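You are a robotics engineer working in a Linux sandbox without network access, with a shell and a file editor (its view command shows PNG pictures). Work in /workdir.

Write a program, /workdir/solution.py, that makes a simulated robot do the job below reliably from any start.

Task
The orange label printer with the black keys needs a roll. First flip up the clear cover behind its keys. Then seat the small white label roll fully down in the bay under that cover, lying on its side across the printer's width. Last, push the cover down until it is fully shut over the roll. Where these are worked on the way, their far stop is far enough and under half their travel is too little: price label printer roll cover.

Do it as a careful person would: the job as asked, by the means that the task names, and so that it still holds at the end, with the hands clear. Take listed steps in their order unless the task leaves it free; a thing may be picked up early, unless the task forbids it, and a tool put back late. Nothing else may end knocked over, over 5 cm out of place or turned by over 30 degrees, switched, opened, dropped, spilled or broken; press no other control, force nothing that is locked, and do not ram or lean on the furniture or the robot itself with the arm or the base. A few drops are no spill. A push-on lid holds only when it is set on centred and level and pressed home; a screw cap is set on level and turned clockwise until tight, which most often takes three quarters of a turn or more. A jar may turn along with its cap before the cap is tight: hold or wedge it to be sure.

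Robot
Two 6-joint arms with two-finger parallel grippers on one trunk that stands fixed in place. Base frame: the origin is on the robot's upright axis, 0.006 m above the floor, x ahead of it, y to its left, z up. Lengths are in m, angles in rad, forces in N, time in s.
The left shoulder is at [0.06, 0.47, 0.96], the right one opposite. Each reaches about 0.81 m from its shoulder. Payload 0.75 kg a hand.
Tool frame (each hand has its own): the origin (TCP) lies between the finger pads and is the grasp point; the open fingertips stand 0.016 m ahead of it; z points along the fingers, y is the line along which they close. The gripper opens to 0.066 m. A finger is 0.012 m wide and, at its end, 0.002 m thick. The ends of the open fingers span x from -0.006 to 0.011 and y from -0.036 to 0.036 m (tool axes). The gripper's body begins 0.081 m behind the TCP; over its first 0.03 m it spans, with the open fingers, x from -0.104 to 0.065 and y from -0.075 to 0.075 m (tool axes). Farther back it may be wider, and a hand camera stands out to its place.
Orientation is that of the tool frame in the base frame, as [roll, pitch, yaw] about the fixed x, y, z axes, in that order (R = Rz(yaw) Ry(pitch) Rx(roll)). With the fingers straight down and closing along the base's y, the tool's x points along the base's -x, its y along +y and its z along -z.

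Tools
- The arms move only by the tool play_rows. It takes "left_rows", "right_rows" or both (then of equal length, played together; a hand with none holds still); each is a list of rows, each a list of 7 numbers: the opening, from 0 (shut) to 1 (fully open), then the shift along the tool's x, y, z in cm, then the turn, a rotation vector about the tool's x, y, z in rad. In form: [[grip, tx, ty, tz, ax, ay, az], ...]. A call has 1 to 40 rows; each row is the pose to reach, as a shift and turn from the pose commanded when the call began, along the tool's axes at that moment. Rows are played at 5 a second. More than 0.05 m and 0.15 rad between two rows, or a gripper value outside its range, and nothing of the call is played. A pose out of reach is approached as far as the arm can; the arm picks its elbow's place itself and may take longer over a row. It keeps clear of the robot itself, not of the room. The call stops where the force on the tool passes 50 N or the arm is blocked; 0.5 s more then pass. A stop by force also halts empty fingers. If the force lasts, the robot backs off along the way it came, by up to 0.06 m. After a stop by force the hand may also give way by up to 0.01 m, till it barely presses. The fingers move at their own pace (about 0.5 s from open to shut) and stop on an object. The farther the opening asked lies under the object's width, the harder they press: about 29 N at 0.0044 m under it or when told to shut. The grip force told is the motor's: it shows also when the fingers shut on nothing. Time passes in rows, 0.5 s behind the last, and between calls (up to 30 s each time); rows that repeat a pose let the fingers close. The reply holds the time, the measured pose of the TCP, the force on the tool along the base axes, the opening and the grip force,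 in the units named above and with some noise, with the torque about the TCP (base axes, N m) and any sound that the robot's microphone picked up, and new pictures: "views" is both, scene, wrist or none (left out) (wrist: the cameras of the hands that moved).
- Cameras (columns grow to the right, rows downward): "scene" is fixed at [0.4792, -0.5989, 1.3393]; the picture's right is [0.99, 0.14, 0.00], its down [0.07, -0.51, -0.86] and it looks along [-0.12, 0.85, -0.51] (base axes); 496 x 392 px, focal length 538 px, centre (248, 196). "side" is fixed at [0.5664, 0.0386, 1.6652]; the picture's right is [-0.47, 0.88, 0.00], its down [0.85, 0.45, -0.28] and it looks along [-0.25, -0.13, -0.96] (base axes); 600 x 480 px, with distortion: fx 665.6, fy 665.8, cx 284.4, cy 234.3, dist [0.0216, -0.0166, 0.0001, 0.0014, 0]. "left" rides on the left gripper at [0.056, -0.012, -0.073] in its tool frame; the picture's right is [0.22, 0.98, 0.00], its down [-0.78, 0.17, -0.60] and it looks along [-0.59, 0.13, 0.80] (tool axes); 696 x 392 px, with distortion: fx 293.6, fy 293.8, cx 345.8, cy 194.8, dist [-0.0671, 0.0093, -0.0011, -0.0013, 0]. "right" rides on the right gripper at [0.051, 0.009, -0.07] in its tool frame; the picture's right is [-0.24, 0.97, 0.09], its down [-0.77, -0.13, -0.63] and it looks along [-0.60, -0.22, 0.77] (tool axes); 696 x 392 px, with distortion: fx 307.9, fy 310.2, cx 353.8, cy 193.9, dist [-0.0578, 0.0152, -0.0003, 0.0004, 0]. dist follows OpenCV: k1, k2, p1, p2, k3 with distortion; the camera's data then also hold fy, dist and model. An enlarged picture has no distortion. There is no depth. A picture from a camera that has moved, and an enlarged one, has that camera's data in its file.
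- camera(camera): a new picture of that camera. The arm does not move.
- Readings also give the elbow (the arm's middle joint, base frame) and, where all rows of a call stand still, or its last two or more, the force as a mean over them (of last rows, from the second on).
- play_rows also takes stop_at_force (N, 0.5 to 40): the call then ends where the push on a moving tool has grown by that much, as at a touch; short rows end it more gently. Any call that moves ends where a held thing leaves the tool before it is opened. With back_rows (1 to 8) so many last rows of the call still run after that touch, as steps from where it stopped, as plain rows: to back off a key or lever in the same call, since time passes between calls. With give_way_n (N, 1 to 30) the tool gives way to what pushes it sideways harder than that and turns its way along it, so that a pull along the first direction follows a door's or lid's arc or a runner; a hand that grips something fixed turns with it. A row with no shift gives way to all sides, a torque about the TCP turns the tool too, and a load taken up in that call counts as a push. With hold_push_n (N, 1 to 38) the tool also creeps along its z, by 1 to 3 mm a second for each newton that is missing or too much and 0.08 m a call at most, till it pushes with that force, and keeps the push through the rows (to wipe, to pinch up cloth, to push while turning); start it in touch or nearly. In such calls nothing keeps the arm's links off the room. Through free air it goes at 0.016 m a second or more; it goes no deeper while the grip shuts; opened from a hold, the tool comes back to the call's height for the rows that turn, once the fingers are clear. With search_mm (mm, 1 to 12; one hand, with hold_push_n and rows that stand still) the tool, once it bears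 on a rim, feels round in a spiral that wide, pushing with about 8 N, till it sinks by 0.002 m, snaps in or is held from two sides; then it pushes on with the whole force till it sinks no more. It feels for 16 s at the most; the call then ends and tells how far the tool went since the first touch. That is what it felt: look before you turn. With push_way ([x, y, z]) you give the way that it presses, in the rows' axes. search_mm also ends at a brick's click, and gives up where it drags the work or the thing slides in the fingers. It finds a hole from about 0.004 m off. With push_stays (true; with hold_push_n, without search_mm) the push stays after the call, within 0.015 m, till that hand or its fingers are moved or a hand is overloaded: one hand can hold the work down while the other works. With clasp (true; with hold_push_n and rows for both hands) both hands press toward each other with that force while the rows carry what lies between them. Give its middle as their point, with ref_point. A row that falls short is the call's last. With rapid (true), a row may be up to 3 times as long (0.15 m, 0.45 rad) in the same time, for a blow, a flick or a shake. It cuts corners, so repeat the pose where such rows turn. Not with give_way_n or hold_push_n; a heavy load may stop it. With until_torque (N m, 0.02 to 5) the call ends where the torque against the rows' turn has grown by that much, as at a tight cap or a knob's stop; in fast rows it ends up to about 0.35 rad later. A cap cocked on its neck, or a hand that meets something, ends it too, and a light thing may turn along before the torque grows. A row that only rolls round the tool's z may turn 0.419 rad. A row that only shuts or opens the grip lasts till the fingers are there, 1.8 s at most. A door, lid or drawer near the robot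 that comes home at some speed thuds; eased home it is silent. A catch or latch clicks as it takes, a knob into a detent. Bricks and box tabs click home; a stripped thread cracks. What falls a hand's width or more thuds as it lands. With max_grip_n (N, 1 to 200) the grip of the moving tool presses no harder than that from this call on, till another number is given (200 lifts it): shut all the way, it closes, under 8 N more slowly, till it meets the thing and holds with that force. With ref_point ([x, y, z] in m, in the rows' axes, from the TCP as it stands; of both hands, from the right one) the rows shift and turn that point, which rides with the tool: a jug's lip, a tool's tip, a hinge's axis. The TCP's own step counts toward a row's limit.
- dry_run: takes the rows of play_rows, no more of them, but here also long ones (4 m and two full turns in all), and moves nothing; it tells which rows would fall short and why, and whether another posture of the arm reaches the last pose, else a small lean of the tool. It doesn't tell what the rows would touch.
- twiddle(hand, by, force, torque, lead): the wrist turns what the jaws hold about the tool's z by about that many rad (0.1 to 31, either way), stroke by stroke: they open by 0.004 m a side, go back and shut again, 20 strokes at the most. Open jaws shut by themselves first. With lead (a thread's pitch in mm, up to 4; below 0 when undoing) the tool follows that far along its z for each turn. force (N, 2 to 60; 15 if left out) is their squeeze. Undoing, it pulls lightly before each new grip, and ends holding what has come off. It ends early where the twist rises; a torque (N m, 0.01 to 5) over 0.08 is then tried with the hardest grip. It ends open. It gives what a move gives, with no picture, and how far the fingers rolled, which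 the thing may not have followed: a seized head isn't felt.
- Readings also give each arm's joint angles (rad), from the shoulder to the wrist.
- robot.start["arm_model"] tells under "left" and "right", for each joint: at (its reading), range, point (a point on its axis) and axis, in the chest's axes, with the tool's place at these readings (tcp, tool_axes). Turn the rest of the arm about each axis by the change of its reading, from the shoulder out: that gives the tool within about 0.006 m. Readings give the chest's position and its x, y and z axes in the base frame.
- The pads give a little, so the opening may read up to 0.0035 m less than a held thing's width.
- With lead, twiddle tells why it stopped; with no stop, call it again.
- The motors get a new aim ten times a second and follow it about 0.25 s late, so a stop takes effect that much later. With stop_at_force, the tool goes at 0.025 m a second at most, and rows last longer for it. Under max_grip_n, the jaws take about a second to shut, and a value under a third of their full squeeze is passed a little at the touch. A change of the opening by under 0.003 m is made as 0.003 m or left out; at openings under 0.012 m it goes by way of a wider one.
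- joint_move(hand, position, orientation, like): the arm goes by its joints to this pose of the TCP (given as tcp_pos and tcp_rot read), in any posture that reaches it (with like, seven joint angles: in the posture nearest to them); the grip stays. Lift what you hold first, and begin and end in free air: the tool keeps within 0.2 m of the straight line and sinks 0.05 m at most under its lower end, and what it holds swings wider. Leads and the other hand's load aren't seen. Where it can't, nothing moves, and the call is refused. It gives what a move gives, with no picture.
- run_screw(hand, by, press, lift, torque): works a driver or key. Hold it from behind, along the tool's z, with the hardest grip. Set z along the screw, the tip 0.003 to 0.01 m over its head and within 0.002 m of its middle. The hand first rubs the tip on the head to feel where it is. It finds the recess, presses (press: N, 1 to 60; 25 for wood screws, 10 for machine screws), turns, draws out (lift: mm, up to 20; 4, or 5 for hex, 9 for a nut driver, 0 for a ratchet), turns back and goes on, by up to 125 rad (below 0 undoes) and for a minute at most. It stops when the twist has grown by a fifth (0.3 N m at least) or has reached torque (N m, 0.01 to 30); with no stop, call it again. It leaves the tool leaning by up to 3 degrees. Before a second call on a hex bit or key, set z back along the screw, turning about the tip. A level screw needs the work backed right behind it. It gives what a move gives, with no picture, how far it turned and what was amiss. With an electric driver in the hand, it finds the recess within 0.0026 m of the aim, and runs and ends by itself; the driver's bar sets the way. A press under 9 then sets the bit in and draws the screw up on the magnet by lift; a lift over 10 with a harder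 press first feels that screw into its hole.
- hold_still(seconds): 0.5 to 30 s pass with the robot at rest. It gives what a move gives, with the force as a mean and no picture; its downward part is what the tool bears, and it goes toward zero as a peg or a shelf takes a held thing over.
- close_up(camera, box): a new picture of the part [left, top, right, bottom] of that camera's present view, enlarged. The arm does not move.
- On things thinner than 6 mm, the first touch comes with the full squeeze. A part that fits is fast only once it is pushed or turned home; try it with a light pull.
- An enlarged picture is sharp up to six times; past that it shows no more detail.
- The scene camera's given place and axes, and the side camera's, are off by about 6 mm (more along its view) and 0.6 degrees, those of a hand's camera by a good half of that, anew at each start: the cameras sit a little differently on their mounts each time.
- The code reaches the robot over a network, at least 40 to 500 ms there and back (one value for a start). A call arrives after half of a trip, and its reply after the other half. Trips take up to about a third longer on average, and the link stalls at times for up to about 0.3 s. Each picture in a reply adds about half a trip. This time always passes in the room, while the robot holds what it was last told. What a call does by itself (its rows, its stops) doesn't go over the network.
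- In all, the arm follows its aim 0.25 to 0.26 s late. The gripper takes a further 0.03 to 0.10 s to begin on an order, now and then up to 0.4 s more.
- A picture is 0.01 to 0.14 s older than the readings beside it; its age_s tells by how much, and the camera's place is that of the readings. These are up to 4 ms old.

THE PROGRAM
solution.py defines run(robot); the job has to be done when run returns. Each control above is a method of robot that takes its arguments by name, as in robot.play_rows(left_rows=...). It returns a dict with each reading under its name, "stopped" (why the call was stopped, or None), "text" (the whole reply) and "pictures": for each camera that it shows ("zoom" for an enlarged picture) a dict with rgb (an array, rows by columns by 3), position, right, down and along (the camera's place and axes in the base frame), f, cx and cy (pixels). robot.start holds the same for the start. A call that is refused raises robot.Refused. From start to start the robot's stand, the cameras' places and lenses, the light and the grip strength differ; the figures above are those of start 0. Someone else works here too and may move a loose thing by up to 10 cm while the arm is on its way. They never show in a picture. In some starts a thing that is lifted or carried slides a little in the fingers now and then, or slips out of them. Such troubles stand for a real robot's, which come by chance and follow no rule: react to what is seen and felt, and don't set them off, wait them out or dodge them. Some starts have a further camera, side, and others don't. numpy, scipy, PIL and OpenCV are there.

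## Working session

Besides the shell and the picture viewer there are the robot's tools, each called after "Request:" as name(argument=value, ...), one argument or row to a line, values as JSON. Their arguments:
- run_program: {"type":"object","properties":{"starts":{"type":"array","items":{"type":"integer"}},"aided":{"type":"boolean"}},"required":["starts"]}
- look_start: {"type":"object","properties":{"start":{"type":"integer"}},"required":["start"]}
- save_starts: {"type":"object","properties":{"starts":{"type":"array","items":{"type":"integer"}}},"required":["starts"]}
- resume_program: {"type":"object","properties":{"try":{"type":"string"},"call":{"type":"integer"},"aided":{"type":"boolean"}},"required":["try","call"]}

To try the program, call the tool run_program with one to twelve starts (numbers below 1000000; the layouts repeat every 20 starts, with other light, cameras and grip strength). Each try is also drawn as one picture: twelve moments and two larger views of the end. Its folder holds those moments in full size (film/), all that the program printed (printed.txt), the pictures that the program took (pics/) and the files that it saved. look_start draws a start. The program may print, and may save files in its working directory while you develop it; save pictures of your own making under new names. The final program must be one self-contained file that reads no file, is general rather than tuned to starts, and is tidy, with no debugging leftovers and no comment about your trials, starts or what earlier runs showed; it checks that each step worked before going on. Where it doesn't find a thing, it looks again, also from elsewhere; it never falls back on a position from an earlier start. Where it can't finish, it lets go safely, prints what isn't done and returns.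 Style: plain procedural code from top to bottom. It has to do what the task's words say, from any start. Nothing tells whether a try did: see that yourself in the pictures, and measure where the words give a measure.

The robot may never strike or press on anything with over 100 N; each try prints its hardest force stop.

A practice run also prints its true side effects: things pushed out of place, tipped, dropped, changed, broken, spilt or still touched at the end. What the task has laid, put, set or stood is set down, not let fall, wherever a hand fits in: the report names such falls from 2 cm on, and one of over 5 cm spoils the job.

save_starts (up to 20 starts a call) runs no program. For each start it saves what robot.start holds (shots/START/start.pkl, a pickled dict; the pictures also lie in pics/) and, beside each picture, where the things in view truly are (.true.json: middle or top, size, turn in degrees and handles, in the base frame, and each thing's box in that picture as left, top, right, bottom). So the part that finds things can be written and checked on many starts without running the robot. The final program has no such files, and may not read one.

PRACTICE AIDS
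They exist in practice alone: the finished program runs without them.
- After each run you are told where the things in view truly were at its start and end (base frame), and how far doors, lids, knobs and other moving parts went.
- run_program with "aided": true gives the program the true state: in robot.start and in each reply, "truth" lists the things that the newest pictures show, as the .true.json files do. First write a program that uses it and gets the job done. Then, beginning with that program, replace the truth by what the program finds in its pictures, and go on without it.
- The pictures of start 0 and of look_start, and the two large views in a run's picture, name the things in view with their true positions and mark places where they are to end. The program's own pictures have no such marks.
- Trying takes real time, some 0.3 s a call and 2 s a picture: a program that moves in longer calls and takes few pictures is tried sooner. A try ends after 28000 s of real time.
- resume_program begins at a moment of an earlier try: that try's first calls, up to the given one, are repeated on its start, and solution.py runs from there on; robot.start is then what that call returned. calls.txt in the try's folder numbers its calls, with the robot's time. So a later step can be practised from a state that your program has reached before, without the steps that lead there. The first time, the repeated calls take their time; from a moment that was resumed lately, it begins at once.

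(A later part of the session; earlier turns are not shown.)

Request:
run_program(
  starts=[513260,86401,297542,731083,40924,168365,955706,622447,374188,809329],
  aided=false,
)

```text
start 513260: the program ran to its end; ended at 165 s after 78 calls; force stops 0; side effects: none; picture: runs/027_start513260/film.png
truly, at the start (base frame, m): price label printer roll cover middle [0.515, -0.057, 0.868], turned to -0.0 degrees (shut 0.0, open 90.0); label roll middle [0.492, 0.083, 0.807], turned -87.0 degrees; label printer's roll bay top [0.519, -0.057, 0.844], turned -87.0 degrees; price label printer six key middle [0.423, -0.096, 0.831], slid to -0.0 (shut 0.0, open 0.002); price label printer three key middle [0.443, -0.095, 0.836], slid to -0.0 (shut 0.0, open 0.002); price label printer nine key middle [0.403, -0.097, 0.826], slid to -0.0 (shut 0.0, open 0.002); price label printer print key middle [0.383, -0.098, 0.821], slid to -0.0 (shut 0.0, open 0.002); price label printer seven key middle [0.4, -0.029, 0.826], slid to -0.0 (shut 0.0, open 0.002); price label printer clear key middle [0.38, -0.03, 0.821], slid to -0.0 (shut 0.0, open 0.002); price label printer four key middle [0.42, -0.028, 0.831], slid to -0.0 (shut 0.0, open 0.002); price label printer one key middle [0.44, -0.027, 0.836], slid to -0.0 (shut 0.0, open 0.002); price label printer five key middle [0.421, -0.062, 0.831], slid to -0.0 (shut 0.0, open 0.002); price label printer two key middle [0.441, -0.061, 0.836], slid to -0.0 (shut 0.0, open 0.002); price label printer eight key middle [0.401, -0.063, 0.826], slid to -0.0 (shut 0.0, open 0.002); price label printer zero key middle [0.381, -0.064, 0.821], slid to -0.0 (shut 0.0, open 0.002); price label printer middle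 [0.464, -0.06, 0.821], turned -87.0 degrees
truly, at the end (base frame, m): price label printer roll cover middle [0.515, -0.058, 0.868], turned to -0.0 degrees (shut 0.0, open 90.0); label roll middle [0.518, -0.054, 0.857], turned 3.0 degrees; label printer's roll bay top [0.52, -0.058, 0.844], turned -87.0 degrees; price label printer six key middle [0.423, -0.097, 0.831], slid to -0.0 (shut 0.0, open 0.002); price label printer three key middle [0.443, -0.096, 0.836], slid to -0.0 (shut 0.0, open 0.002); price label printer nine key middle [0.403, -0.098, 0.826], slid to -0.0 (shut 0.0, open 0.002); price label printer four key middle [0.42, -0.029, 0.831], slid to -0.0 (shut 0.0, open 0.002); price label printer one key middle [0.44, -0.028, 0.836], slid to -0.0 (shut 0.0, open 0.002); price label printer seven key middle [0.4, -0.03, 0.826], slid to -0.0 (shut 0.0, open 0.002); price label printer print key middle [0.383, -0.099, 0.821], slid to -0.0 (shut 0.0, open 0.002); price label printer clear key middle [0.38, -0.031, 0.821], slid to -0.0 (shut 0.0, open 0.002); price label printer five key middle [0.422, -0.063, 0.831], slid to -0.0 (shut 0.0, open 0.002); price label printer two key middle [0.442, -0.062, 0.836], slid to -0.0 (shut 0.0, open 0.002); price label printer eight key middle [0.402, -0.064, 0.826], slid to -0.0 (shut 0.0, open 0.002); price label printer zero key middle [0.382, -0.065, 0.821], slid to -0.0 (shut 0.0, open 0.002); price label printer middle [0.465, -0.061, 0.821], turned -87.0 degrees
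truly, parts that move: price label printer roll cover turns from 0 (shut) to 90 (open) degrees: -0 at the start, -0 to 90 on the way, -0 at the end; price label printer six key slides from 0 (shut) to 2 (open) mm: -0 at the start, -0 to -0 on the way, -0 at the end; price label printer three key slides from 0 (shut) to 2 (open) mm: -0 at the start, -0 to -0 on the way, -0 at the end; price label printer nine key slides from 0 (shut) to 2 (open) mm: -0 at the start, -0 to -0 on the way, -0 at the end; price label printer print key slides from 0 (shut) to 2 (open) mm: -0 at the start, -0 to -0 on the way, -0 at the end; price label printer seven key slides from 0 (shut) to 2 (open) mm: -0 at the start, -0 to -0 on the way, -0 at the end; price label printer clear key slides from 0 (shut) to 2 (open) mm: -0 at the start, -0 to -0 on the way, -0 at the end; price label printer four key slides from 0 (shut) to 2 (open) mm: -0 at the start, -0 to -0 on the way, -0 at the end
Done: the roll lies in its bay and the cover is shut.

start 86401: the program ran to its end; ended at 172 s after 73 calls; force stops 0; side effects: none; picture: runs/027_start86401/film.png
truly, at the start (base frame, m): price label printer roll cover middle [0.474, -0.037, 0.878], turned to -0.0 degrees (shut 0.0, open 90.0); label roll middle [0.444, 0.102, 0.818], turned -84.0 degrees; label printer's roll bay top [0.479, -0.036, 0.854], turned -84.0 degrees; price label printer nine key middle [0.365, -0.082, 0.837], slid to -0.0 (shut 0.0, open 0.002); price label printer print key middle [0.345, -0.084, 0.832], slid to -0.0 (shut 0.0, open 0.002); price label printer six key middle [0.385, -0.08, 0.841], slid to -0.0 (shut 0.0, open 0.002); price label printer three key middle [0.405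, -0.078, 0.846], slid to -0.0 (shut 0.0, open 0.002); price label printer eight key middle [0.361, -0.048, 0.837], slid to -0.0 (shut 0.0, open 0.002); price label printer zero key middle [0.341, -0.05, 0.832], slid to -0.0 (shut 0.0, open 0.002); price label printer five key middle [0.381, -0.046, 0.841], slid to -0.0 (shut 0.0, open 0.002); price label printer two key middle [0.401, -0.044, 0.846], slid to -0.0 (shut 0.0, open 0.002); price label printer clear key middle [0.338, -0.016, 0.832], slid to -0.0 (shut 0.0, open 0.002); price label printer seven key middle [0.358, -0.014, 0.837], slid to -0.0 (shut 0.0, open 0.002); price label printer four key middle [0.378, -0.012, 0.841], slid to -0.0 (shut 0.0, open 0.002); price label printer one key middle [0.398, -0.01, 0.846], slid to -0.0 (shut 0.0, open 0.002); price label printer middle [0.424, -0.042, 0.832], turned -84.0 degrees
truly, at the end (base frame, m): price label printer roll cover middle [0.474, -0.036, 0.878], turned to -0.0 degrees (shut 0.0, open 90.0); label roll middle [0.479, -0.034, 0.868], turned -174.0 degrees; label printer's roll bay top [0.478, -0.036, 0.854], turned -84.0 degrees; price label printer six key middle [0.384, -0.08, 0.841], slid to -0.0 (shut 0.0, open 0.002); price label printer three key middle [0.404, -0.078, 0.846], slid to -0.0 (shut 0.0, open 0.002); price label printer nine key middle [0.364, -0.082, 0.837], slid to -0.0 (shut 0.0, open 0.002); price label printer four key middle [0.377, -0.012, 0.841], slid to -0.0 (shut 0.0, open 0.002); price label printer one key middle [0.397, -0.01, 0.846], slid to -0.0 (shut 0.0, open 0.002); price label printer seven key middle [0.357, -0.015, 0.837], slid to -0.0 (shut 0.0, open 0.002); price label printer print key middle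 [0.344, -0.084, 0.832], slid to -0.0 (shut 0.0, open 0.002); price label printer clear key middle [0.337, -0.017, 0.832], slid to -0.0 (shut 0.0, open 0.002); price label printer five key middle [0.38, -0.046, 0.841], slid to -0.0 (shut 0.0, open 0.002); price label printer two key middle [0.4, -0.044, 0.846], slid to -0.0 (shut 0.0, open 0.002); price label printer eight key middle [0.361, -0.048, 0.837], slid to -0.0 (shut 0.0, open 0.002); price label printer zero key middle [0.341, -0.05, 0.832], slid to -0.0 (shut 0.0, open 0.002); price label printer middle [0.423, -0.042, 0.832], turned -84.0 degrees
truly, parts that move: price label printer roll cover turns from 0 (shut) to 90 (open) degrees: -0 at the start, -0 to 90 on the way, -0 at the end; price label printer nine key slides from 0 (shut) to 2 (open) mm: -0 at the start, -0 to -0 on the way, -0 at the end; price label printer print key slides from 0 (shut) to 2 (open) mm: -0 at the start, -0 to -0 on the way, -0 at the end; price label printer six key slides from 0 (shut) to 2 (open) mm: -0 at the start, -0 to -0 on the way, -0 at the end; price label printer three key slides from 0 (shut) to 2 (open) mm: -0 at the start, -0 to -0 on the way, -0 at the end; price label printer eight key slides from 0 (shut) to 2 (open) mm: -0 at the start, -0 to -0 on the way, -0 at the end; price label printer zero key slides from 0 (shut) to 2 (open) mm: -0 at the start, -0 to -0 on the way, -0 at the end; price label printer five key slides from 0 (shut) to 2 (open) mm: -0 at the start, -0 to -0 on the way, -0 at the end
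Done: the roll lies in its bay and the cover is shut.

start 297542: the program ran to its end; ended at 154 s after 76 calls; force stops 0; side effects: none; picture: runs/027_start297542/film.png
truly, at the start (base frame, m): price label printer roll cover middle [0.488, -0.014, 0.878], turned to -0.0 degrees (shut 0.0, open 90.0); label roll middle [0.472, 0.127, 0.818], turned -90.0 degrees; label printer's roll bay top [0.492, -0.014, 0.855], turned -90.0 degrees; price label printer nine key middle [0.374, -0.048, 0.837], slid to -0.0 (shut 0.0, open 0.002); price label printer print key middle [0.354, -0.048, 0.832], slid to -0.0 (shut 0.0, open 0.002); price label printer six key middle [0.394, -0.048, 0.841], slid to -0.0 (shut 0.0, open 0.002); price label printer three key middle [0.414, -0.048, 0.846], slid to -0.0 (shut 0.0, open 0.002); price label printer eight key middle [0.374, -0.014, 0.837], slid to -0.0 (shut 0.0, open 0.002); price label printer zero key middle [0.354, -0.014, 0.832], slid to -0.0 (shut 0.0, open 0.002); price label printer five key middle [0.394, -0.014, 0.841], slid to -0.0 (shut 0.0, open 0.002); price label printer two key middle [0.414, -0.014, 0.846], slid to -0.0 (shut 0.0, open 0.002); price label printer seven key middle [0.374, 0.02, 0.837], slid to -0.0 (shut 0.0, open 0.002); price label printer clear key middle [0.354, 0.02, 0.832], slid to -0.0 (shut 0.0, open 0.002); price label printer four key middle [0.394, 0.02, 0.841], slid to -0.0 (shut 0.0, open 0.002); price label printer one key middle [0.414, 0.02, 0.846], slid to -0.0 (shut 0.0, open 0.002); price label printer middle [0.437, -0.014, 0.832], turned -90.0 degrees
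truly, at the end (base frame, m): price label printer roll cover middle [0.488, -0.014, 0.878], turned to -0.0 degrees (shut 0.0, open 90.0); label roll middle [0.492, -0.012, 0.868], turned 0.0 degrees; label printer's roll bay top [0.492, -0.014, 0.855], turned -89.0 degrees; price label printer six key middle [0.395, -0.049, 0.841], slid to -0.0 (shut 0.0, open 0.002); price label printer three key middle [0.415, -0.049, 0.846], slid to -0.0 (shut 0.0, open 0.002); price label printer four key middle [0.394, 0.019, 0.841], slid to -0.0 (shut 0.0, open 0.002); price label printer nine key middle [0.375, -0.049, 0.837], slid to -0.0 (shut 0.0, open 0.002); price label printer one key middle [0.414, 0.019, 0.846], slid to -0.0 (shut 0.0, open 0.002); price label printer seven key middle [0.374, 0.019, 0.837], slid to -0.0 (shut 0.0, open 0.002); price label printer print key middle [0.355, -0.05, 0.832], slid to -0.0 (shut 0.0, open 0.002); price label printer clear key middle [0.354, 0.018, 0.832], slid to -0.0 (shut 0.0, open 0.002); price label printer five key middle [0.394, -0.015, 0.841], slid to -0.0 (shut 0.0, open 0.002); price label printer two key middle [0.414, -0.015, 0.846], slid to -0.0 (shut 0.0, open 0.002); price label printer eight key middle [0.374, -0.015, 0.837], slid to -0.0 (shut 0.0, open 0.002); price label printer zero key middle [0.354, -0.016, 0.832], slid to -0.0 (shut 0.0, open 0.002); price label printer middle [0.437, -0.014, 0.832], turned -89.0 degrees
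truly, parts that move: price label printer roll cover turns from 0 (shut) to 90 (open) degrees: -0 at the start, -0 to 90 on the way, -0 at the end; price label printer nine key slides from 0 (shut) to 2 (open) mm: -0 at the start, -0 to -0 on the way, -0 at the end; price label printer print key slides from 0 (shut) to 2 (open) mm: -0 at the start, -0 to -0 on the way, -0 at the end; price label printer six key slides from 0 (shut) to 2 (open) mm: -0 at the start, -0 to -0 on the way, -0 at the end; price label printer three key slides from 0 (shut) to 2 (open) mm: -0 at the start, -0 to -0 on the way, -0 at the end; price label printer eight key slides from 0 (shut) to 2 (open) mm: -0 at the start, -0 to -0 on the way, -0 at the end; price label printer zero key slides from 0 (shut) to 2 (open) mm: -0 at the start, -0 to -0 on the way, -0 at the end; price label printer five key slides from 0 (shut) to 2 (open) mm: -0 at the start, -0 to -0 on the way, -0 at the end
Done: the roll lies in its bay and the cover is shut.

start 731083: the program ran to its end; ended at 175 s after 77 calls; force stops 0; side effects: none; picture: runs/027_start731083/film.png
truly, at the start (base frame, m): price label printer roll cover middle [0.518, -0.008, 0.864], turned to -0.0 degrees (shut 0.0, open 90.0); label roll middle [0.488, 0.131, 0.804], turned -84.0 degrees; label printer's roll bay top [0.522, -0.007, 0.84], turned -84.0 degrees; price label printer print key middle [0.388, -0.054, 0.818], slid to -0.0 (shut 0.0, open 0.002); price label printer nine key middle [0.408, -0.052, 0.822], slid to -0.0 (shut 0.0, open 0.002); price label printer six key middle [0.428, -0.05, 0.827], slid to -0.0 (shut 0.0, open 0.002); price label printer three key middle [0.448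, -0.048, 0.832], slid to -0.0 (shut 0.0, open 0.002); price label printer zero key middle [0.385, -0.02, 0.818], slid to -0.0 (shut 0.0, open 0.002); price label printer eight key middle [0.404, -0.018, 0.822], slid to -0.0 (shut 0.0, open 0.002); price label printer five key middle [0.424, -0.017, 0.827], slid to -0.0 (shut 0.0, open 0.002); price label printer two key middle [0.444, -0.015, 0.832], slid to -0.0 (shut 0.0, open 0.002); price label printer clear key middle [0.381, 0.013, 0.818], slid to -0.0 (shut 0.0, open 0.002); price label printer seven key middle [0.401, 0.015, 0.822], slid to -0.0 (shut 0.0, open 0.002); price label printer four key middle [0.421, 0.017, 0.827], slid to -0.0 (shut 0.0, open 0.002); price label printer one key middle [0.441, 0.019, 0.832], slid to -0.0 (shut 0.0, open 0.002); price label printer middle [0.467, -0.012, 0.818], turned -84.0 degrees
truly, at the end (base frame, m): price label printer roll cover middle [0.52, -0.011, 0.864], turned to -0.0 degrees (shut 0.0, open 90.0); label roll middle [0.526, -0.012, 0.854], turned 6.0 degrees; label printer's roll bay top [0.525, -0.011, 0.84], turned -85.0 degrees; price label printer six key middle [0.43, -0.054, 0.827], slid to -0.0 (shut 0.0, open 0.002); price label printer three key middle [0.45, -0.052, 0.832], slid to -0.0 (shut 0.0, open 0.002); price label printer nine key middle [0.41, -0.056, 0.822], slid to -0.0 (shut 0.0, open 0.002); price label printer print key middle [0.39, -0.058, 0.818], slid to -0.0 (shut 0.0, open 0.002); price label printer four key middle [0.424, 0.014, 0.827], slid to -0.0 (shut 0.0, open 0.002); price label printer one key middle [0.444, 0.015, 0.832], slid to -0.0 (shut 0.0, open 0.002); price label printer seven key middle [0.404, 0.012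, 0.822], slid to -0.0 (shut 0.0, open 0.002); price label printer clear key middle [0.384, 0.01, 0.818], slid to -0.0 (shut 0.0, open 0.002); price label printer five key middle [0.427, -0.02, 0.827], slid to -0.0 (shut 0.0, open 0.002); price label printer two key middle [0.447, -0.018, 0.832], slid to -0.0 (shut 0.0, open 0.002); price label printer eight key middle [0.407, -0.022, 0.822], slid to -0.0 (shut 0.0, open 0.002); price label printer zero key middle [0.387, -0.024, 0.818], slid to -0.0 (shut 0.0, open 0.002); price label printer middle [0.47, -0.016, 0.818], turned -85.0 degrees
truly, parts that move: price label printer roll cover turns from 0 (shut) to 90 (open) degrees: -0 at the start, -0 to 89.7 on the way, -0 at the end; price label printer print key slides from 0 (shut) to 2 (open) mm: -0 at the start, -0 to -0 on the way, -0 at the end; price label printer nine key slides from 0 (shut) to 2 (open) mm: -0 at the start, -0 to -0 on the way, -0 at the end; price label printer six key slides from 0 (shut) to 2 (open) mm: -0 at the start, -0 to -0 on the way, -0 at the end; price label printer three key slides from 0 (shut) to 2 (open) mm: -0 at the start, -0 to -0 on the way, -0 at the end; price label printer zero key slides from 0 (shut) to 2 (open) mm: -0 at the start, -0 to -0 on the way, -0 at the end; price label printer eight key slides from 0 (shut) to 2 (open) mm: -0 at the start, -0 to -0 on the way, -0 at the end; price label printer five key slides from 0 (shut) to 2 (open) mm: -0 at the start, -0 to -0 on the way, -0 at the end
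Done: the roll lies in its bay and the cover is shut.

start 40924: the program ran to its end; ended at 150 s after 75 calls; force stops 0; side effects: none; picture: runs/027_start40924/film.png
truly, at the start (base frame, m): price label printer roll cover middle [0.459, 0.005, 0.867], turned to -0.0 degrees (shut 0.0, open 90.0); label roll middle [0.433, 0.144, 0.807], turned -86.0 degrees; label printer's roll bay top [0.463, 0.005, 0.843], turned -86.0 degrees; price label printer one key middle [0.383, 0.033, 0.835], slid to -0.0 (shut 0.0, open 0.002); price label printer four key middle [0.363, 0.032, 0.83], slid to -0.0 (shut 0.0, open 0.002); price label printer seven key middle [0.343, 0.031, 0.825], slid to -0.0 (shut 0.0, open 0.002); price label printer clear key middle [0.323, 0.029, 0.821], slid to -0.0 (shut 0.0, open 0.002); price label printer two key middle [0.385, -0.001, 0.835], slid to -0.0 (shut 0.0, open 0.002); price label printer five key middle [0.365, -0.002, 0.83], slid to -0.0 (shut 0.0, open 0.002); price label printer eight key middle [0.345, -0.003, 0.825], slid to -0.0 (shut 0.0, open 0.002); price label printer print key middle [0.328, -0.039, 0.821], slid to -0.0 (shut 0.0, open 0.002); price label printer nine key middle [0.348, -0.037, 0.825], slid to -0.0 (shut 0.0, open 0.002); price label printer six key middle [0.368, -0.036, 0.83], slid to -0.0 (shut 0.0, open 0.002); price label printer middle [0.408, 0.001, 0.821], turned -86.0 degrees; price label printer zero key middle [0.325, -0.005, 0.821], slid to -0.0 (shut 0.0, open 0.002); price label printer three key middle [0.388, -0.034, 0.835], slid to -0.0 (shut 0.0, open 0.002)
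truly, at the end (base frame, m): price label printer roll cover middle [0.457, 0.004, 0.867], turned to -0.0 degrees (shut 0.0, open 90.0); label roll middle [0.462, 0.007, 0.857], turned -176.0 degrees; label printer's roll bay top [0.461, 0.005, 0.843], turned -86.0 degrees; price label printer six key middle [0.366, -0.037, 0.83], slid to -0.0 (shut 0.0, open 0.002); price label printer three key middle [0.386, -0.035, 0.835], slid to -0.0 (shut 0.0, open 0.002); price label printer four key middle [0.361, 0.031, 0.83], slid to -0.0 (shut 0.0, open 0.002); price label printer one key middle [0.381, 0.032, 0.835], slid to -0.0 (shut 0.0, open 0.002); price label printer nine key middle [0.346, -0.038, 0.825], slid to -0.0 (shut 0.0, open 0.002); price label printer seven key middle [0.341, 0.029, 0.825], slid to -0.0 (shut 0.0, open 0.002); price label printer print key middle [0.326, -0.04, 0.821], slid to -0.0 (shut 0.0, open 0.002); price label printer clear key middle [0.321, 0.028, 0.821], slid to -0.0 (shut 0.0, open 0.002); price label printer five key middle [0.364, -0.003, 0.83], slid to -0.0 (shut 0.0, open 0.002); price label printer two key middle [0.384, -0.001, 0.835], slid to -0.0 (shut 0.0, open 0.002); price label printer eight key middle [0.344, -0.005, 0.825], slid to -0.0 (shut 0.0, open 0.002); price label printer zero key middle [0.324, -0.006, 0.821], slid to -0.0 (shut 0.0, open 0.002); price label printer middle [0.407, 0.0, 0.821], turned -86.0 degrees
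truly, parts that move: price label printer roll cover turns from 0 (shut) to 90 (open) degrees: -0 at the start, -0 to 90 on the way, -0 at the end; price label printer one key slides from 0 (shut) to 2 (open) mm: -0 at the start, -0 to -0 on the way, -0 at the end; price label printer four key slides from 0 (shut) to 2 (open) mm: -0 at the start, -0 to -0 on the way, -0 at the end; price label printer seven key slides from 0 (shut) to 2 (open) mm: -0 at the start, -0 to -0 on the way, -0 at the end; price label printer clear key slides from 0 (shut) to 2 (open) mm: -0 at the start, -0 to -0 on the way, -0 at the end; price label printer two key slides from 0 (shut) to 2 (open) mm: -0 at the start, -0 to -0 on the way, -0 at the end; price label printer five key slides from 0 (shut) to 2 (open) mm: -0 at the start, -0 to -0 on the way, -0 at the end; price label printer eight key slides from 0 (shut) to 2 (open) mm: -0 at the start, -0 to -0 on the way, -0 at the end
Done: the roll lies in its bay and the cover is shut.

start 168365: the program ran to its end; ended at 163 s after 75 calls; force stops 0; side effects: none; picture: runs/027_start168365/film.png
truly, at the start (base frame, m): price label printer roll cover middle [0.478, -0.049, 0.865], turned to -0.0 degrees (shut 0.0, open 90.0); label roll middle [0.455, 0.091, 0.805], turned -87.0 degrees; label printer's roll bay top [0.482, -0.049, 0.841], turned -87.0 degrees; price label printer four key middle [0.382, -0.02, 0.828], slid to -0.0 (shut 0.0, open 0.002); price label printer one key middle [0.402, -0.019, 0.833], slid to -0.0 (shut 0.0, open 0.002); price label printer seven key middle [0.362, -0.021, 0.823], slid to -0.0 (shut 0.0, open 0.002); price label printer clear key middle [0.342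, -0.022, 0.819], slid to -0.0 (shut 0.0, open 0.002); price label printer five key middle [0.384, -0.054, 0.828], slid to -0.0 (shut 0.0, open 0.002); price label printer two key middle [0.404, -0.053, 0.833], slid to -0.0 (shut 0.0, open 0.002); price label printer eight key middle [0.364, -0.055, 0.823], slid to -0.0 (shut 0.0, open 0.002); price label printer zero key middle [0.344, -0.056, 0.819], slid to -0.0 (shut 0.0, open 0.002); price label printer nine key middle [0.366, -0.089, 0.823], slid to -0.0 (shut 0.0, open 0.002); price label printer six key middle [0.386, -0.088, 0.828], slid to -0.0 (shut 0.0, open 0.002); price label printer print key middle [0.346, -0.09, 0.819], slid to -0.0 (shut 0.0, open 0.002); price label printer three key middle [0.406, -0.087, 0.833], slid to -0.0 (shut 0.0, open 0.002); price label printer middle [0.427, -0.052, 0.819], turned -87.0 degrees
truly, at the end (base frame, m): price label printer roll cover middle [0.477, -0.049, 0.865], turned to -0.0 degrees (shut 0.0, open 90.0); label roll middle [0.48, -0.046, 0.855], turned 3.0 degrees; label printer's roll bay top [0.481, -0.049, 0.841], turned -87.0 degrees; price label printer six key middle [0.385, -0.088, 0.828], slid to -0.0 (shut 0.0, open 0.002); price label printer three key middle [0.405, -0.087, 0.833], slid to -0.0 (shut 0.0, open 0.002); price label printer nine key middle [0.365, -0.089, 0.823], slid to -0.0 (shut 0.0, open 0.002); price label printer four key middle [0.381, -0.02, 0.828], slid to -0.0 (shut 0.0, open 0.002); price label printer one key middle [0.401, -0.019, 0.833], slid to -0.0 (shut 0.0, open 0.002); price label printer seven key middle [0.361, -0.021, 0.823], slid to -0.0 (shut 0.0, open 0.002); price label printer print key middle [0.345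, -0.09, 0.819], slid to -0.0 (shut 0.0, open 0.002); price label printer clear key middle [0.341, -0.022, 0.819], slid to -0.0 (shut 0.0, open 0.002); price label printer five key middle [0.383, -0.054, 0.828], slid to -0.0 (shut 0.0, open 0.002); price label printer two key middle [0.403, -0.053, 0.833], slid to -0.0 (shut 0.0, open 0.002); price label printer eight key middle [0.363, -0.055, 0.823], slid to -0.0 (shut 0.0, open 0.002); price label printer zero key middle [0.343, -0.056, 0.819], slid to -0.0 (shut 0.0, open 0.002); price label printer middle [0.426, -0.052, 0.819], turned -87.0 degrees
truly, parts that move: price label printer roll cover turns from 0 (shut) to 90 (open) degrees: -0 at the start, -0 to 90 on the way, -0 at the end; price label printer four key slides from 0 (shut) to 2 (open) mm: -0 at the start, -0 to -0 on the way, -0 at the end; price label printer one key slides from 0 (shut) to 2 (open) mm: -0 at the start, -0 to -0 on the way, -0 at the end; price label printer seven key slides from 0 (shut) to 2 (open) mm: -0 at the start, -0 to -0 on the way, -0 at the end; price label printer clear key slides from 0 (shut) to 2 (open) mm: -0 at the start, -0 to -0 on the way, -0 at the end; price label printer five key slides from 0 (shut) to 2 (open) mm: -0 at the start, -0 to -0 on the way, -0 at the end; price label printer two key slides from 0 (shut) to 2 (open) mm: -0 at the start, -0 to -0 on the way, -0 at the end; price label printer eight key slides from 0 (shut) to 2 (open) mm: -0 at the start, -0 to -0 on the way, -0 at the end
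Done: the roll lies in its bay and the cover is shut.

start 955706: the program ran to its end; ended at 148 s after 74 calls; force stops 0; side effects: none; picture: runs/027_start955706/film.png
truly, at the start (base frame, m): price label printer roll cover middle [0.457, -0.109, 0.87], turned to -0.0 degrees (shut 0.0, open 90.0); label roll middle [0.458, 0.033, 0.81], turned -96.0 degrees; label printer's roll bay top [0.462, -0.11, 0.847], turned -97.0 degrees; price label printer three key middle [0.38, -0.135, 0.838], slid to -0.0 (shut 0.0, open 0.002); price label printer six key middle [0.36, -0.132, 0.834], slid to -0.0 (shut 0.0, open 0.002); price label printer nine key middle [0.34, -0.13, 0.829], slid to -0.0 (shut 0.0, open 0.002); price label printer two key middle [0.384, -0.101, 0.838], slid to -0.0 (shut 0.0, open 0.002); price label printer five key middle [0.364, -0.099, 0.834], slid to -0.0 (shut 0.0, open 0.002); price label printer print key middle [0.321, -0.128, 0.824], slid to -0.0 (shut 0.0, open 0.002); price label printer eight key middle [0.344, -0.096, 0.829], slid to -0.0 (shut 0.0, open 0.002); price label printer one key middle [0.388, -0.067, 0.838], slid to -0.0 (shut 0.0, open 0.002); price label printer zero key middle [0.324, -0.094, 0.824], slid to -0.0 (shut 0.0, open 0.002); price label printer middle [0.407, -0.104, 0.824], turned -97.0 degrees; price label printer four key middle [0.368, -0.065, 0.834], slid to -0.0 (shut 0.0, open 0.002); price label printer seven key middle [0.348, -0.063, 0.829], slid to -0.0 (shut 0.0, open 0.002); price label printer clear key middle [0.328, -0.06, 0.824], slid to -0.0 (shut 0.0, open 0.002)
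truly, at the end (base frame, m): price label printer roll cover middle [0.458, -0.109, 0.87], turned to -0.0 degrees (shut 0.0, open 90.0); label roll middle [0.463, -0.108, 0.86], turned -6.0 degrees; label printer's roll bay top [0.462, -0.11, 0.847], turned -96.0 degrees; price label printer six key middle [0.361, -0.133, 0.834], slid to -0.0 (shut 0.0, open 0.002); price label printer three key middle [0.381, -0.135, 0.838], slid to -0.0 (shut 0.0, open 0.002); price label printer nine key middle [0.341, -0.131, 0.829], slid to -0.0 (shut 0.0, open 0.002); price label printer four key middle [0.368, -0.066, 0.834], slid to -0.0 (shut 0.0, open 0.002); price label printer one key middle [0.388, -0.068, 0.838], slid to -0.0 (shut 0.0, open 0.002); price label printer seven key middle [0.349, -0.063, 0.829], slid to -0.0 (shut 0.0, open 0.002); price label printer print key middle [0.321, -0.129, 0.824], slid to -0.0 (shut 0.0, open 0.002); price label printer clear key middle [0.329, -0.061, 0.824], slid to -0.0 (shut 0.0, open 0.002); price label printer five key middle [0.365, -0.099, 0.834], slid to -0.0 (shut 0.0, open 0.002); price label printer two key middle [0.385, -0.102, 0.838], slid to -0.0 (shut 0.0, open 0.002); price label printer eight key middle [0.345, -0.097, 0.829], slid to -0.0 (shut 0.0, open 0.002); price label printer zero key middle [0.325, -0.095, 0.824], slid to -0.0 (shut 0.0, open 0.002); price label printer middle [0.408, -0.104, 0.824], turned -96.0 degrees
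truly, parts that move: price label printer roll cover turns from 0 (shut) to 90 (open) degrees: -0 at the start, -0 to 90 on the way, -0 at the end; price label printer three key slides from 0 (shut) to 2 (open) mm: -0 at the start, -0 to -0 on the way, -0 at the end; price label printer six key slides from 0 (shut) to 2 (open) mm: -0 at the start, -0 to -0 on the way, -0 at the end; price label printer nine key slides from 0 (shut) to 2 (open) mm: -0 at the start, -0 to -0 on the way, -0 at the end; price label printer two key slides from 0 (shut) to 2 (open) mm: -0 at the start, -0 to -0 on the way, -0 at the end; price label printer five key slides from 0 (shut) to 2 (open) mm: -0 at the start, -0 to -0 on the way, -0 at the end; price label printer print key slides from 0 (shut) to 2 (open) mm: -0 at the start, -0 to -0 on the way, -0 at the end; price label printer eight key slides from 0 (shut) to 2 (open) mm: -0 at the start, -0 to -0 on the way, -0 at the end
Done: the roll lies in its bay and the cover is shut.

start 622447: the program ran to its end; ended at 157 s after 78 calls; force stops 0; side effects: none; picture: runs/027_start622447/film.png
truly, at the start (base frame, m): price label printer roll cover middle [0.527, -0.067, 0.869], turned to -0.0 degrees (shut 0.0, open 90.0); label roll middle [0.501, 0.072, 0.809], turned -86.0 degrees; label printer's roll bay top [0.531, -0.067, 0.845], turned -86.0 degrees; price label printer clear key middle [0.391, -0.043, 0.823], slid to -0.0 (shut 0.0, open 0.002); price label printer seven key middle [0.411, -0.041, 0.827], slid to -0.0 (shut 0.0, open 0.002); price label printer four key middle [0.431, -0.04, 0.832], slid to -0.0 (shut 0.0, open 0.002); price label printer one key middle [0.451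, -0.039, 0.837], slid to -0.0 (shut 0.0, open 0.002); price label printer zero key middle [0.393, -0.077, 0.823], slid to -0.0 (shut 0.0, open 0.002); price label printer eight key middle [0.413, -0.075, 0.827], slid to -0.0 (shut 0.0, open 0.002); price label printer five key middle [0.433, -0.074, 0.832], slid to -0.0 (shut 0.0, open 0.002); price label printer two key middle [0.453, -0.072, 0.837], slid to -0.0 (shut 0.0, open 0.002); price label printer print key middle [0.396, -0.11, 0.823], slid to -0.0 (shut 0.0, open 0.002); price label printer nine key middle [0.416, -0.109, 0.827], slid to -0.0 (shut 0.0, open 0.002); price label printer six key middle [0.436, -0.108, 0.832], slid to -0.0 (shut 0.0, open 0.002); price label printer three key middle [0.456, -0.106, 0.837], slid to -0.0 (shut 0.0, open 0.002); price label printer middle [0.476, -0.071, 0.823], turned -86.0 degrees
truly, at the end (base frame, m): price label printer roll cover middle [0.525, -0.07, 0.869], turned to -0.0 degrees (shut 0.0, open 90.0); label roll middle [0.53, -0.07, 0.859], turned 4.0 degrees; label printer's roll bay top [0.529, -0.07, 0.845], turned -86.0 degrees; price label printer six key middle [0.434, -0.11, 0.832], slid to -0.0 (shut 0.0, open 0.002); price label printer three key middle [0.454, -0.109, 0.837], slid to -0.0 (shut 0.0, open 0.002); price label printer nine key middle [0.414, -0.111, 0.827], slid to -0.0 (shut 0.0, open 0.002); price label printer four key middle [0.429, -0.042, 0.832], slid to -0.0 (shut 0.0, open 0.002); price label printer one key middle [0.449, -0.041, 0.837], slid to -0.0 (shut 0.0, open 0.002); price label printer seven key middle [0.409, -0.044, 0.827], slid to -0.0 (shut 0.0, open 0.002); price label printer print key middle [0.394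, -0.113, 0.823], slid to -0.0 (shut 0.0, open 0.002); price label printer clear key middle [0.389, -0.045, 0.823], slid to -0.0 (shut 0.0, open 0.002); price label printer five key middle [0.431, -0.076, 0.832], slid to -0.0 (shut 0.0, open 0.002); price label printer two key middle [0.451, -0.075, 0.837], slid to -0.0 (shut 0.0, open 0.002); price label printer eight key middle [0.412, -0.078, 0.827], slid to -0.0 (shut 0.0, open 0.002); price label printer zero key middle [0.392, -0.079, 0.823], slid to -0.0 (shut 0.0, open 0.002); price label printer middle [0.474, -0.073, 0.823], turned -86.0 degrees
truly, parts that move: price label printer roll cover turns from 0 (shut) to 90 (open) degrees: -0 at the start, -0 to 90 on the way, -0 at the end; price label printer clear key slides from 0 (shut) to 2 (open) mm: -0 at the start, -0 to -0 on the way, -0 at the end; price label printer seven key slides from 0 (shut) to 2 (open) mm: -0 at the start, -0 to -0 on the way, -0 at the end; price label printer four key slides from 0 (shut) to 2 (open) mm: -0 at the start, -0 to -0 on the way, -0 at the end; price label printer one key slides from 0 (shut) to 2 (open) mm: -0 at the start, -0 to -0 on the way, -0 at the end; price label printer zero key slides from 0 (shut) to 2 (open) mm: -0 at the start, -0 to -0 on the way, -0 at the end; price label printer eight key slides from 0 (shut) to 2 (open) mm: -0 at the start, -0 to -0 on the way, -0 at the end; price label printer five key slides from 0 (shut) to 2 (open) mm: -0 at the start, -0 to -0 on the way, -0 at the end
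Done: the roll lies in its bay and the cover is shut.

start 374188: the program ran to its end; ended at 158 s after 75 calls; force stops 0; side effects: none; picture: runs/027_start374188/film.png
truly, at the start (base frame, m): price label printer roll cover middle [0.513, -0.059, 0.874], turned to -0.0 degrees (shut 0.0, open 90.0); label roll middle [0.496, 0.082, 0.814], turned -89.0 degrees; label printer's roll bay top [0.517, -0.059, 0.85], turned -89.0 degrees; price label printer clear key middle [0.379, -0.026, 0.828], slid to -0.0 (shut 0.0, open 0.002); price label printer seven key middle [0.399, -0.026, 0.832], slid to -0.0 (shut 0.0, open 0.002); price label printer print key middle [0.38, -0.094, 0.828], slid to -0.0 (shut 0.0, open 0.002); price label printer four key middle [0.419, -0.026, 0.837], slid to -0.0 (shut 0.0, open 0.002); price label printer nine key middle [0.4, -0.094, 0.832], slid to -0.0 (shut 0.0, open 0.002); price label printer one key middle [0.439, -0.026, 0.842], slid to -0.0 (shut 0.0, open 0.002); price label printer zero key middle [0.379, -0.06, 0.828], slid to -0.0 (shut 0.0, open 0.002); price label printer eight key middle [0.399, -0.06, 0.832], slid to -0.0 (shut 0.0, open 0.002); price label printer six key middle [0.42, -0.094, 0.837], slid to -0.0 (shut 0.0, open 0.002); price label printer five key middle [0.419, -0.06, 0.837], slid to -0.0 (shut 0.0, open 0.002); price label printer three key middle [0.44, -0.094, 0.842], slid to -0.0 (shut 0.0, open 0.002); price label printer two key middle [0.439, -0.06, 0.842], slid to -0.0 (shut 0.0, open 0.002); price label printer middle [0.462, -0.06, 0.828], turned -89.0 degrees
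truly, at the end (base frame, m): price label printer roll cover middle [0.514, -0.059, 0.874], turned to -0.0 degrees (shut 0.0, open 90.0); label roll middle [0.519, -0.054, 0.864], turned -179.0 degrees; label printer's roll bay top [0.518, -0.059, 0.85], turned -89.0 degrees; price label printer six key middle [0.421, -0.095, 0.837], slid to -0.0 (shut 0.0, open 0.002); price label printer three key middle [0.441, -0.095, 0.842], slid to -0.0 (shut 0.0, open 0.002); price label printer nine key middle [0.401, -0.096, 0.832], slid to -0.0 (shut 0.0, open 0.002); price label printer four key middle [0.419, -0.027, 0.837], slid to -0.0 (shut 0.0, open 0.002); price label printer one key middle [0.439, -0.027, 0.842], slid to -0.0 (shut 0.0, open 0.002); price label printer seven key middle [0.399, -0.028, 0.832], slid to -0.0 (shut 0.0, open 0.002); price label printer print key middle [0.381, -0.096, 0.828], slid to -0.0 (shut 0.0, open 0.002); price label printer clear key middle [0.379, -0.028, 0.828], slid to -0.0 (shut 0.0, open 0.002); price label printer five key middle [0.42, -0.061, 0.837], slid to -0.0 (shut 0.0, open 0.002); price label printer two key middle [0.44, -0.061, 0.842], slid to -0.0 (shut 0.0, open 0.002); price label printer eight key middle [0.4, -0.062, 0.832], slid to -0.0 (shut 0.0, open 0.002); price label printer zero key middle [0.38, -0.062, 0.828], slid to -0.0 (shut 0.0, open 0.002); price label printer middle [0.463, -0.06, 0.828], turned -89.0 degrees
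truly, parts that move: price label printer roll cover turns from 0 (shut) to 90 (open) degrees: -0 at the start, -0 to 90 on the way, -0 at the end; price label printer clear key slides from 0 (shut) to 2 (open) mm: -0 at the start, -0 to -0 on the way, -0 at the end; price label printer seven key slides from 0 (shut) to 2 (open) mm: -0 at the start, -0 to -0 on the way, -0 at the end; price label printer print key slides from 0 (shut) to 2 (open) mm: -0 at the start, -0 to -0 on the way, -0 at the end; price label printer four key slides from 0 (shut) to 2 (open) mm: -0 at the start, -0 to -0 on the way, -0 at the end; price label printer nine key slides from 0 (shut) to 2 (open) mm: -0 at the start, -0 to -0 on the way, -0 at the end; price label printer one key slides from 0 (shut) to 2 (open) mm: -0 at the start, -0 to -0 on the way, -0 at the end; price label printer zero key slides from 0 (shut) to 2 (open) mm: -0 at the start, -0 to -0 on the way, -0 at the end
Done: the roll lies in its bay and the cover is shut.

start 809329: the program ran to its end; ended at 162 s after 76 calls; force stops 0; side effects: none; picture: runs/027_start809329/film.png
truly, at the start (base frame, m): price label printer roll cover middle [0.476, -0.102, 0.881], turned to -0.0 degrees (shut 0.0, open 90.0); label roll middle [0.469, 0.04, 0.821], turned -94.0 degrees; label printer's roll bay top [0.48, -0.102, 0.858], turned -94.0 degrees; price label printer three key middle [0.4, -0.131, 0.849], slid to -0.0 (shut 0.0, open 0.002); price label printer six key middle [0.38, -0.13, 0.844], slid to -0.0 (shut 0.0, open 0.002); price label printer nine key middle [0.36, -0.128, 0.84], slid to -0.0 (shut 0.0, open 0.002); price label printer print key middle [0.34, -0.127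, 0.835], slid to -0.0 (shut 0.0, open 0.002); price label printer two key middle [0.402, -0.097, 0.849], slid to -0.0 (shut 0.0, open 0.002); price label printer five key middle [0.382, -0.096, 0.844], slid to -0.0 (shut 0.0, open 0.002); price label printer eight key middle [0.362, -0.094, 0.84], slid to -0.0 (shut 0.0, open 0.002); price label printer zero key middle [0.342, -0.093, 0.835], slid to -0.0 (shut 0.0, open 0.002); price label printer clear key middle [0.344, -0.059, 0.835], slid to -0.0 (shut 0.0, open 0.002); price label printer one key middle [0.404, -0.063, 0.849], slid to -0.0 (shut 0.0, open 0.002); price label printer seven key middle [0.364, -0.061, 0.84], slid to -0.0 (shut 0.0, open 0.002); price label printer four key middle [0.384, -0.062, 0.844], slid to -0.0 (shut 0.0, open 0.002); price label printer middle [0.425, -0.099, 0.835], turned -94.0 degrees
truly, at the end (base frame, m): price label printer roll cover middle [0.475, -0.102, 0.881], turned to -0.0 degrees (shut 0.0, open 90.0); label roll middle [0.481, -0.099, 0.871], turned 175.0 degrees; label printer's roll bay top [0.48, -0.102, 0.858], turned -94.0 degrees; price label printer six key middle [0.379, -0.13, 0.844], slid to -0.0 (shut 0.0, open 0.002); price label printer three key middle [0.399, -0.131, 0.849], slid to -0.0 (shut 0.0, open 0.002); price label printer nine key middle [0.36, -0.128, 0.84], slid to -0.0 (shut 0.0, open 0.002); price label printer four key middle [0.384, -0.062, 0.844], slid to -0.0 (shut 0.0, open 0.002); price label printer one key middle [0.404, -0.063, 0.849], slid to -0.0 (shut 0.0, open 0.002); price label printer seven key middle [0.364, -0.061, 0.84], slid to -0.0 (shut 0.0, open 0.002); price label printer print key middle [0.34, -0.127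, 0.835], slid to -0.0 (shut 0.0, open 0.002); price label printer clear key middle [0.344, -0.059, 0.835], slid to -0.0 (shut 0.0, open 0.002); price label printer five key middle [0.382, -0.096, 0.844], slid to -0.0 (shut 0.0, open 0.002); price label printer two key middle [0.402, -0.097, 0.849], slid to -0.0 (shut 0.0, open 0.002); price label printer eight key middle [0.362, -0.094, 0.84], slid to -0.0 (shut 0.0, open 0.002); price label printer zero key middle [0.342, -0.093, 0.835], slid to -0.0 (shut 0.0, open 0.002); price label printer middle [0.425, -0.099, 0.835], turned -94.0 degrees
truly, parts that move: price label printer roll cover turns from 0 (shut) to 90 (open) degrees: -0 at the start, -0 to 90 on the way, -0 at the end; price label printer three key slides from 0 (shut) to 2 (open) mm: -0 at the start, -0 to -0 on the way, -0 at the end; price label printer six key slides from 0 (shut) to 2 (open) mm: -0 at the start, -0 to -0 on the way, -0 at the end; price label printer nine key slides from 0 (shut) to 2 (open) mm: -0 at the start, -0 to -0 on the way, -0 at the end; price label printer print key slides from 0 (shut) to 2 (open) mm: -0 at the start, -0 to -0 on the way, -0 at the end; price label printer two key slides from 0 (shut) to 2 (open) mm: -0 at the start, -0 to -0 on the way, -0 at the end; price label printer five key slides from 0 (shut) to 2 (open) mm: -0 at the start, -0 to -0 on the way, -0 at the end; price label printer eight key slides from 0 (shut) to 2 (open) mm: -0 at the start, -0 to -0 on the way, -0 at the end
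Done: the roll lies in its bay and the cover is shut.
```

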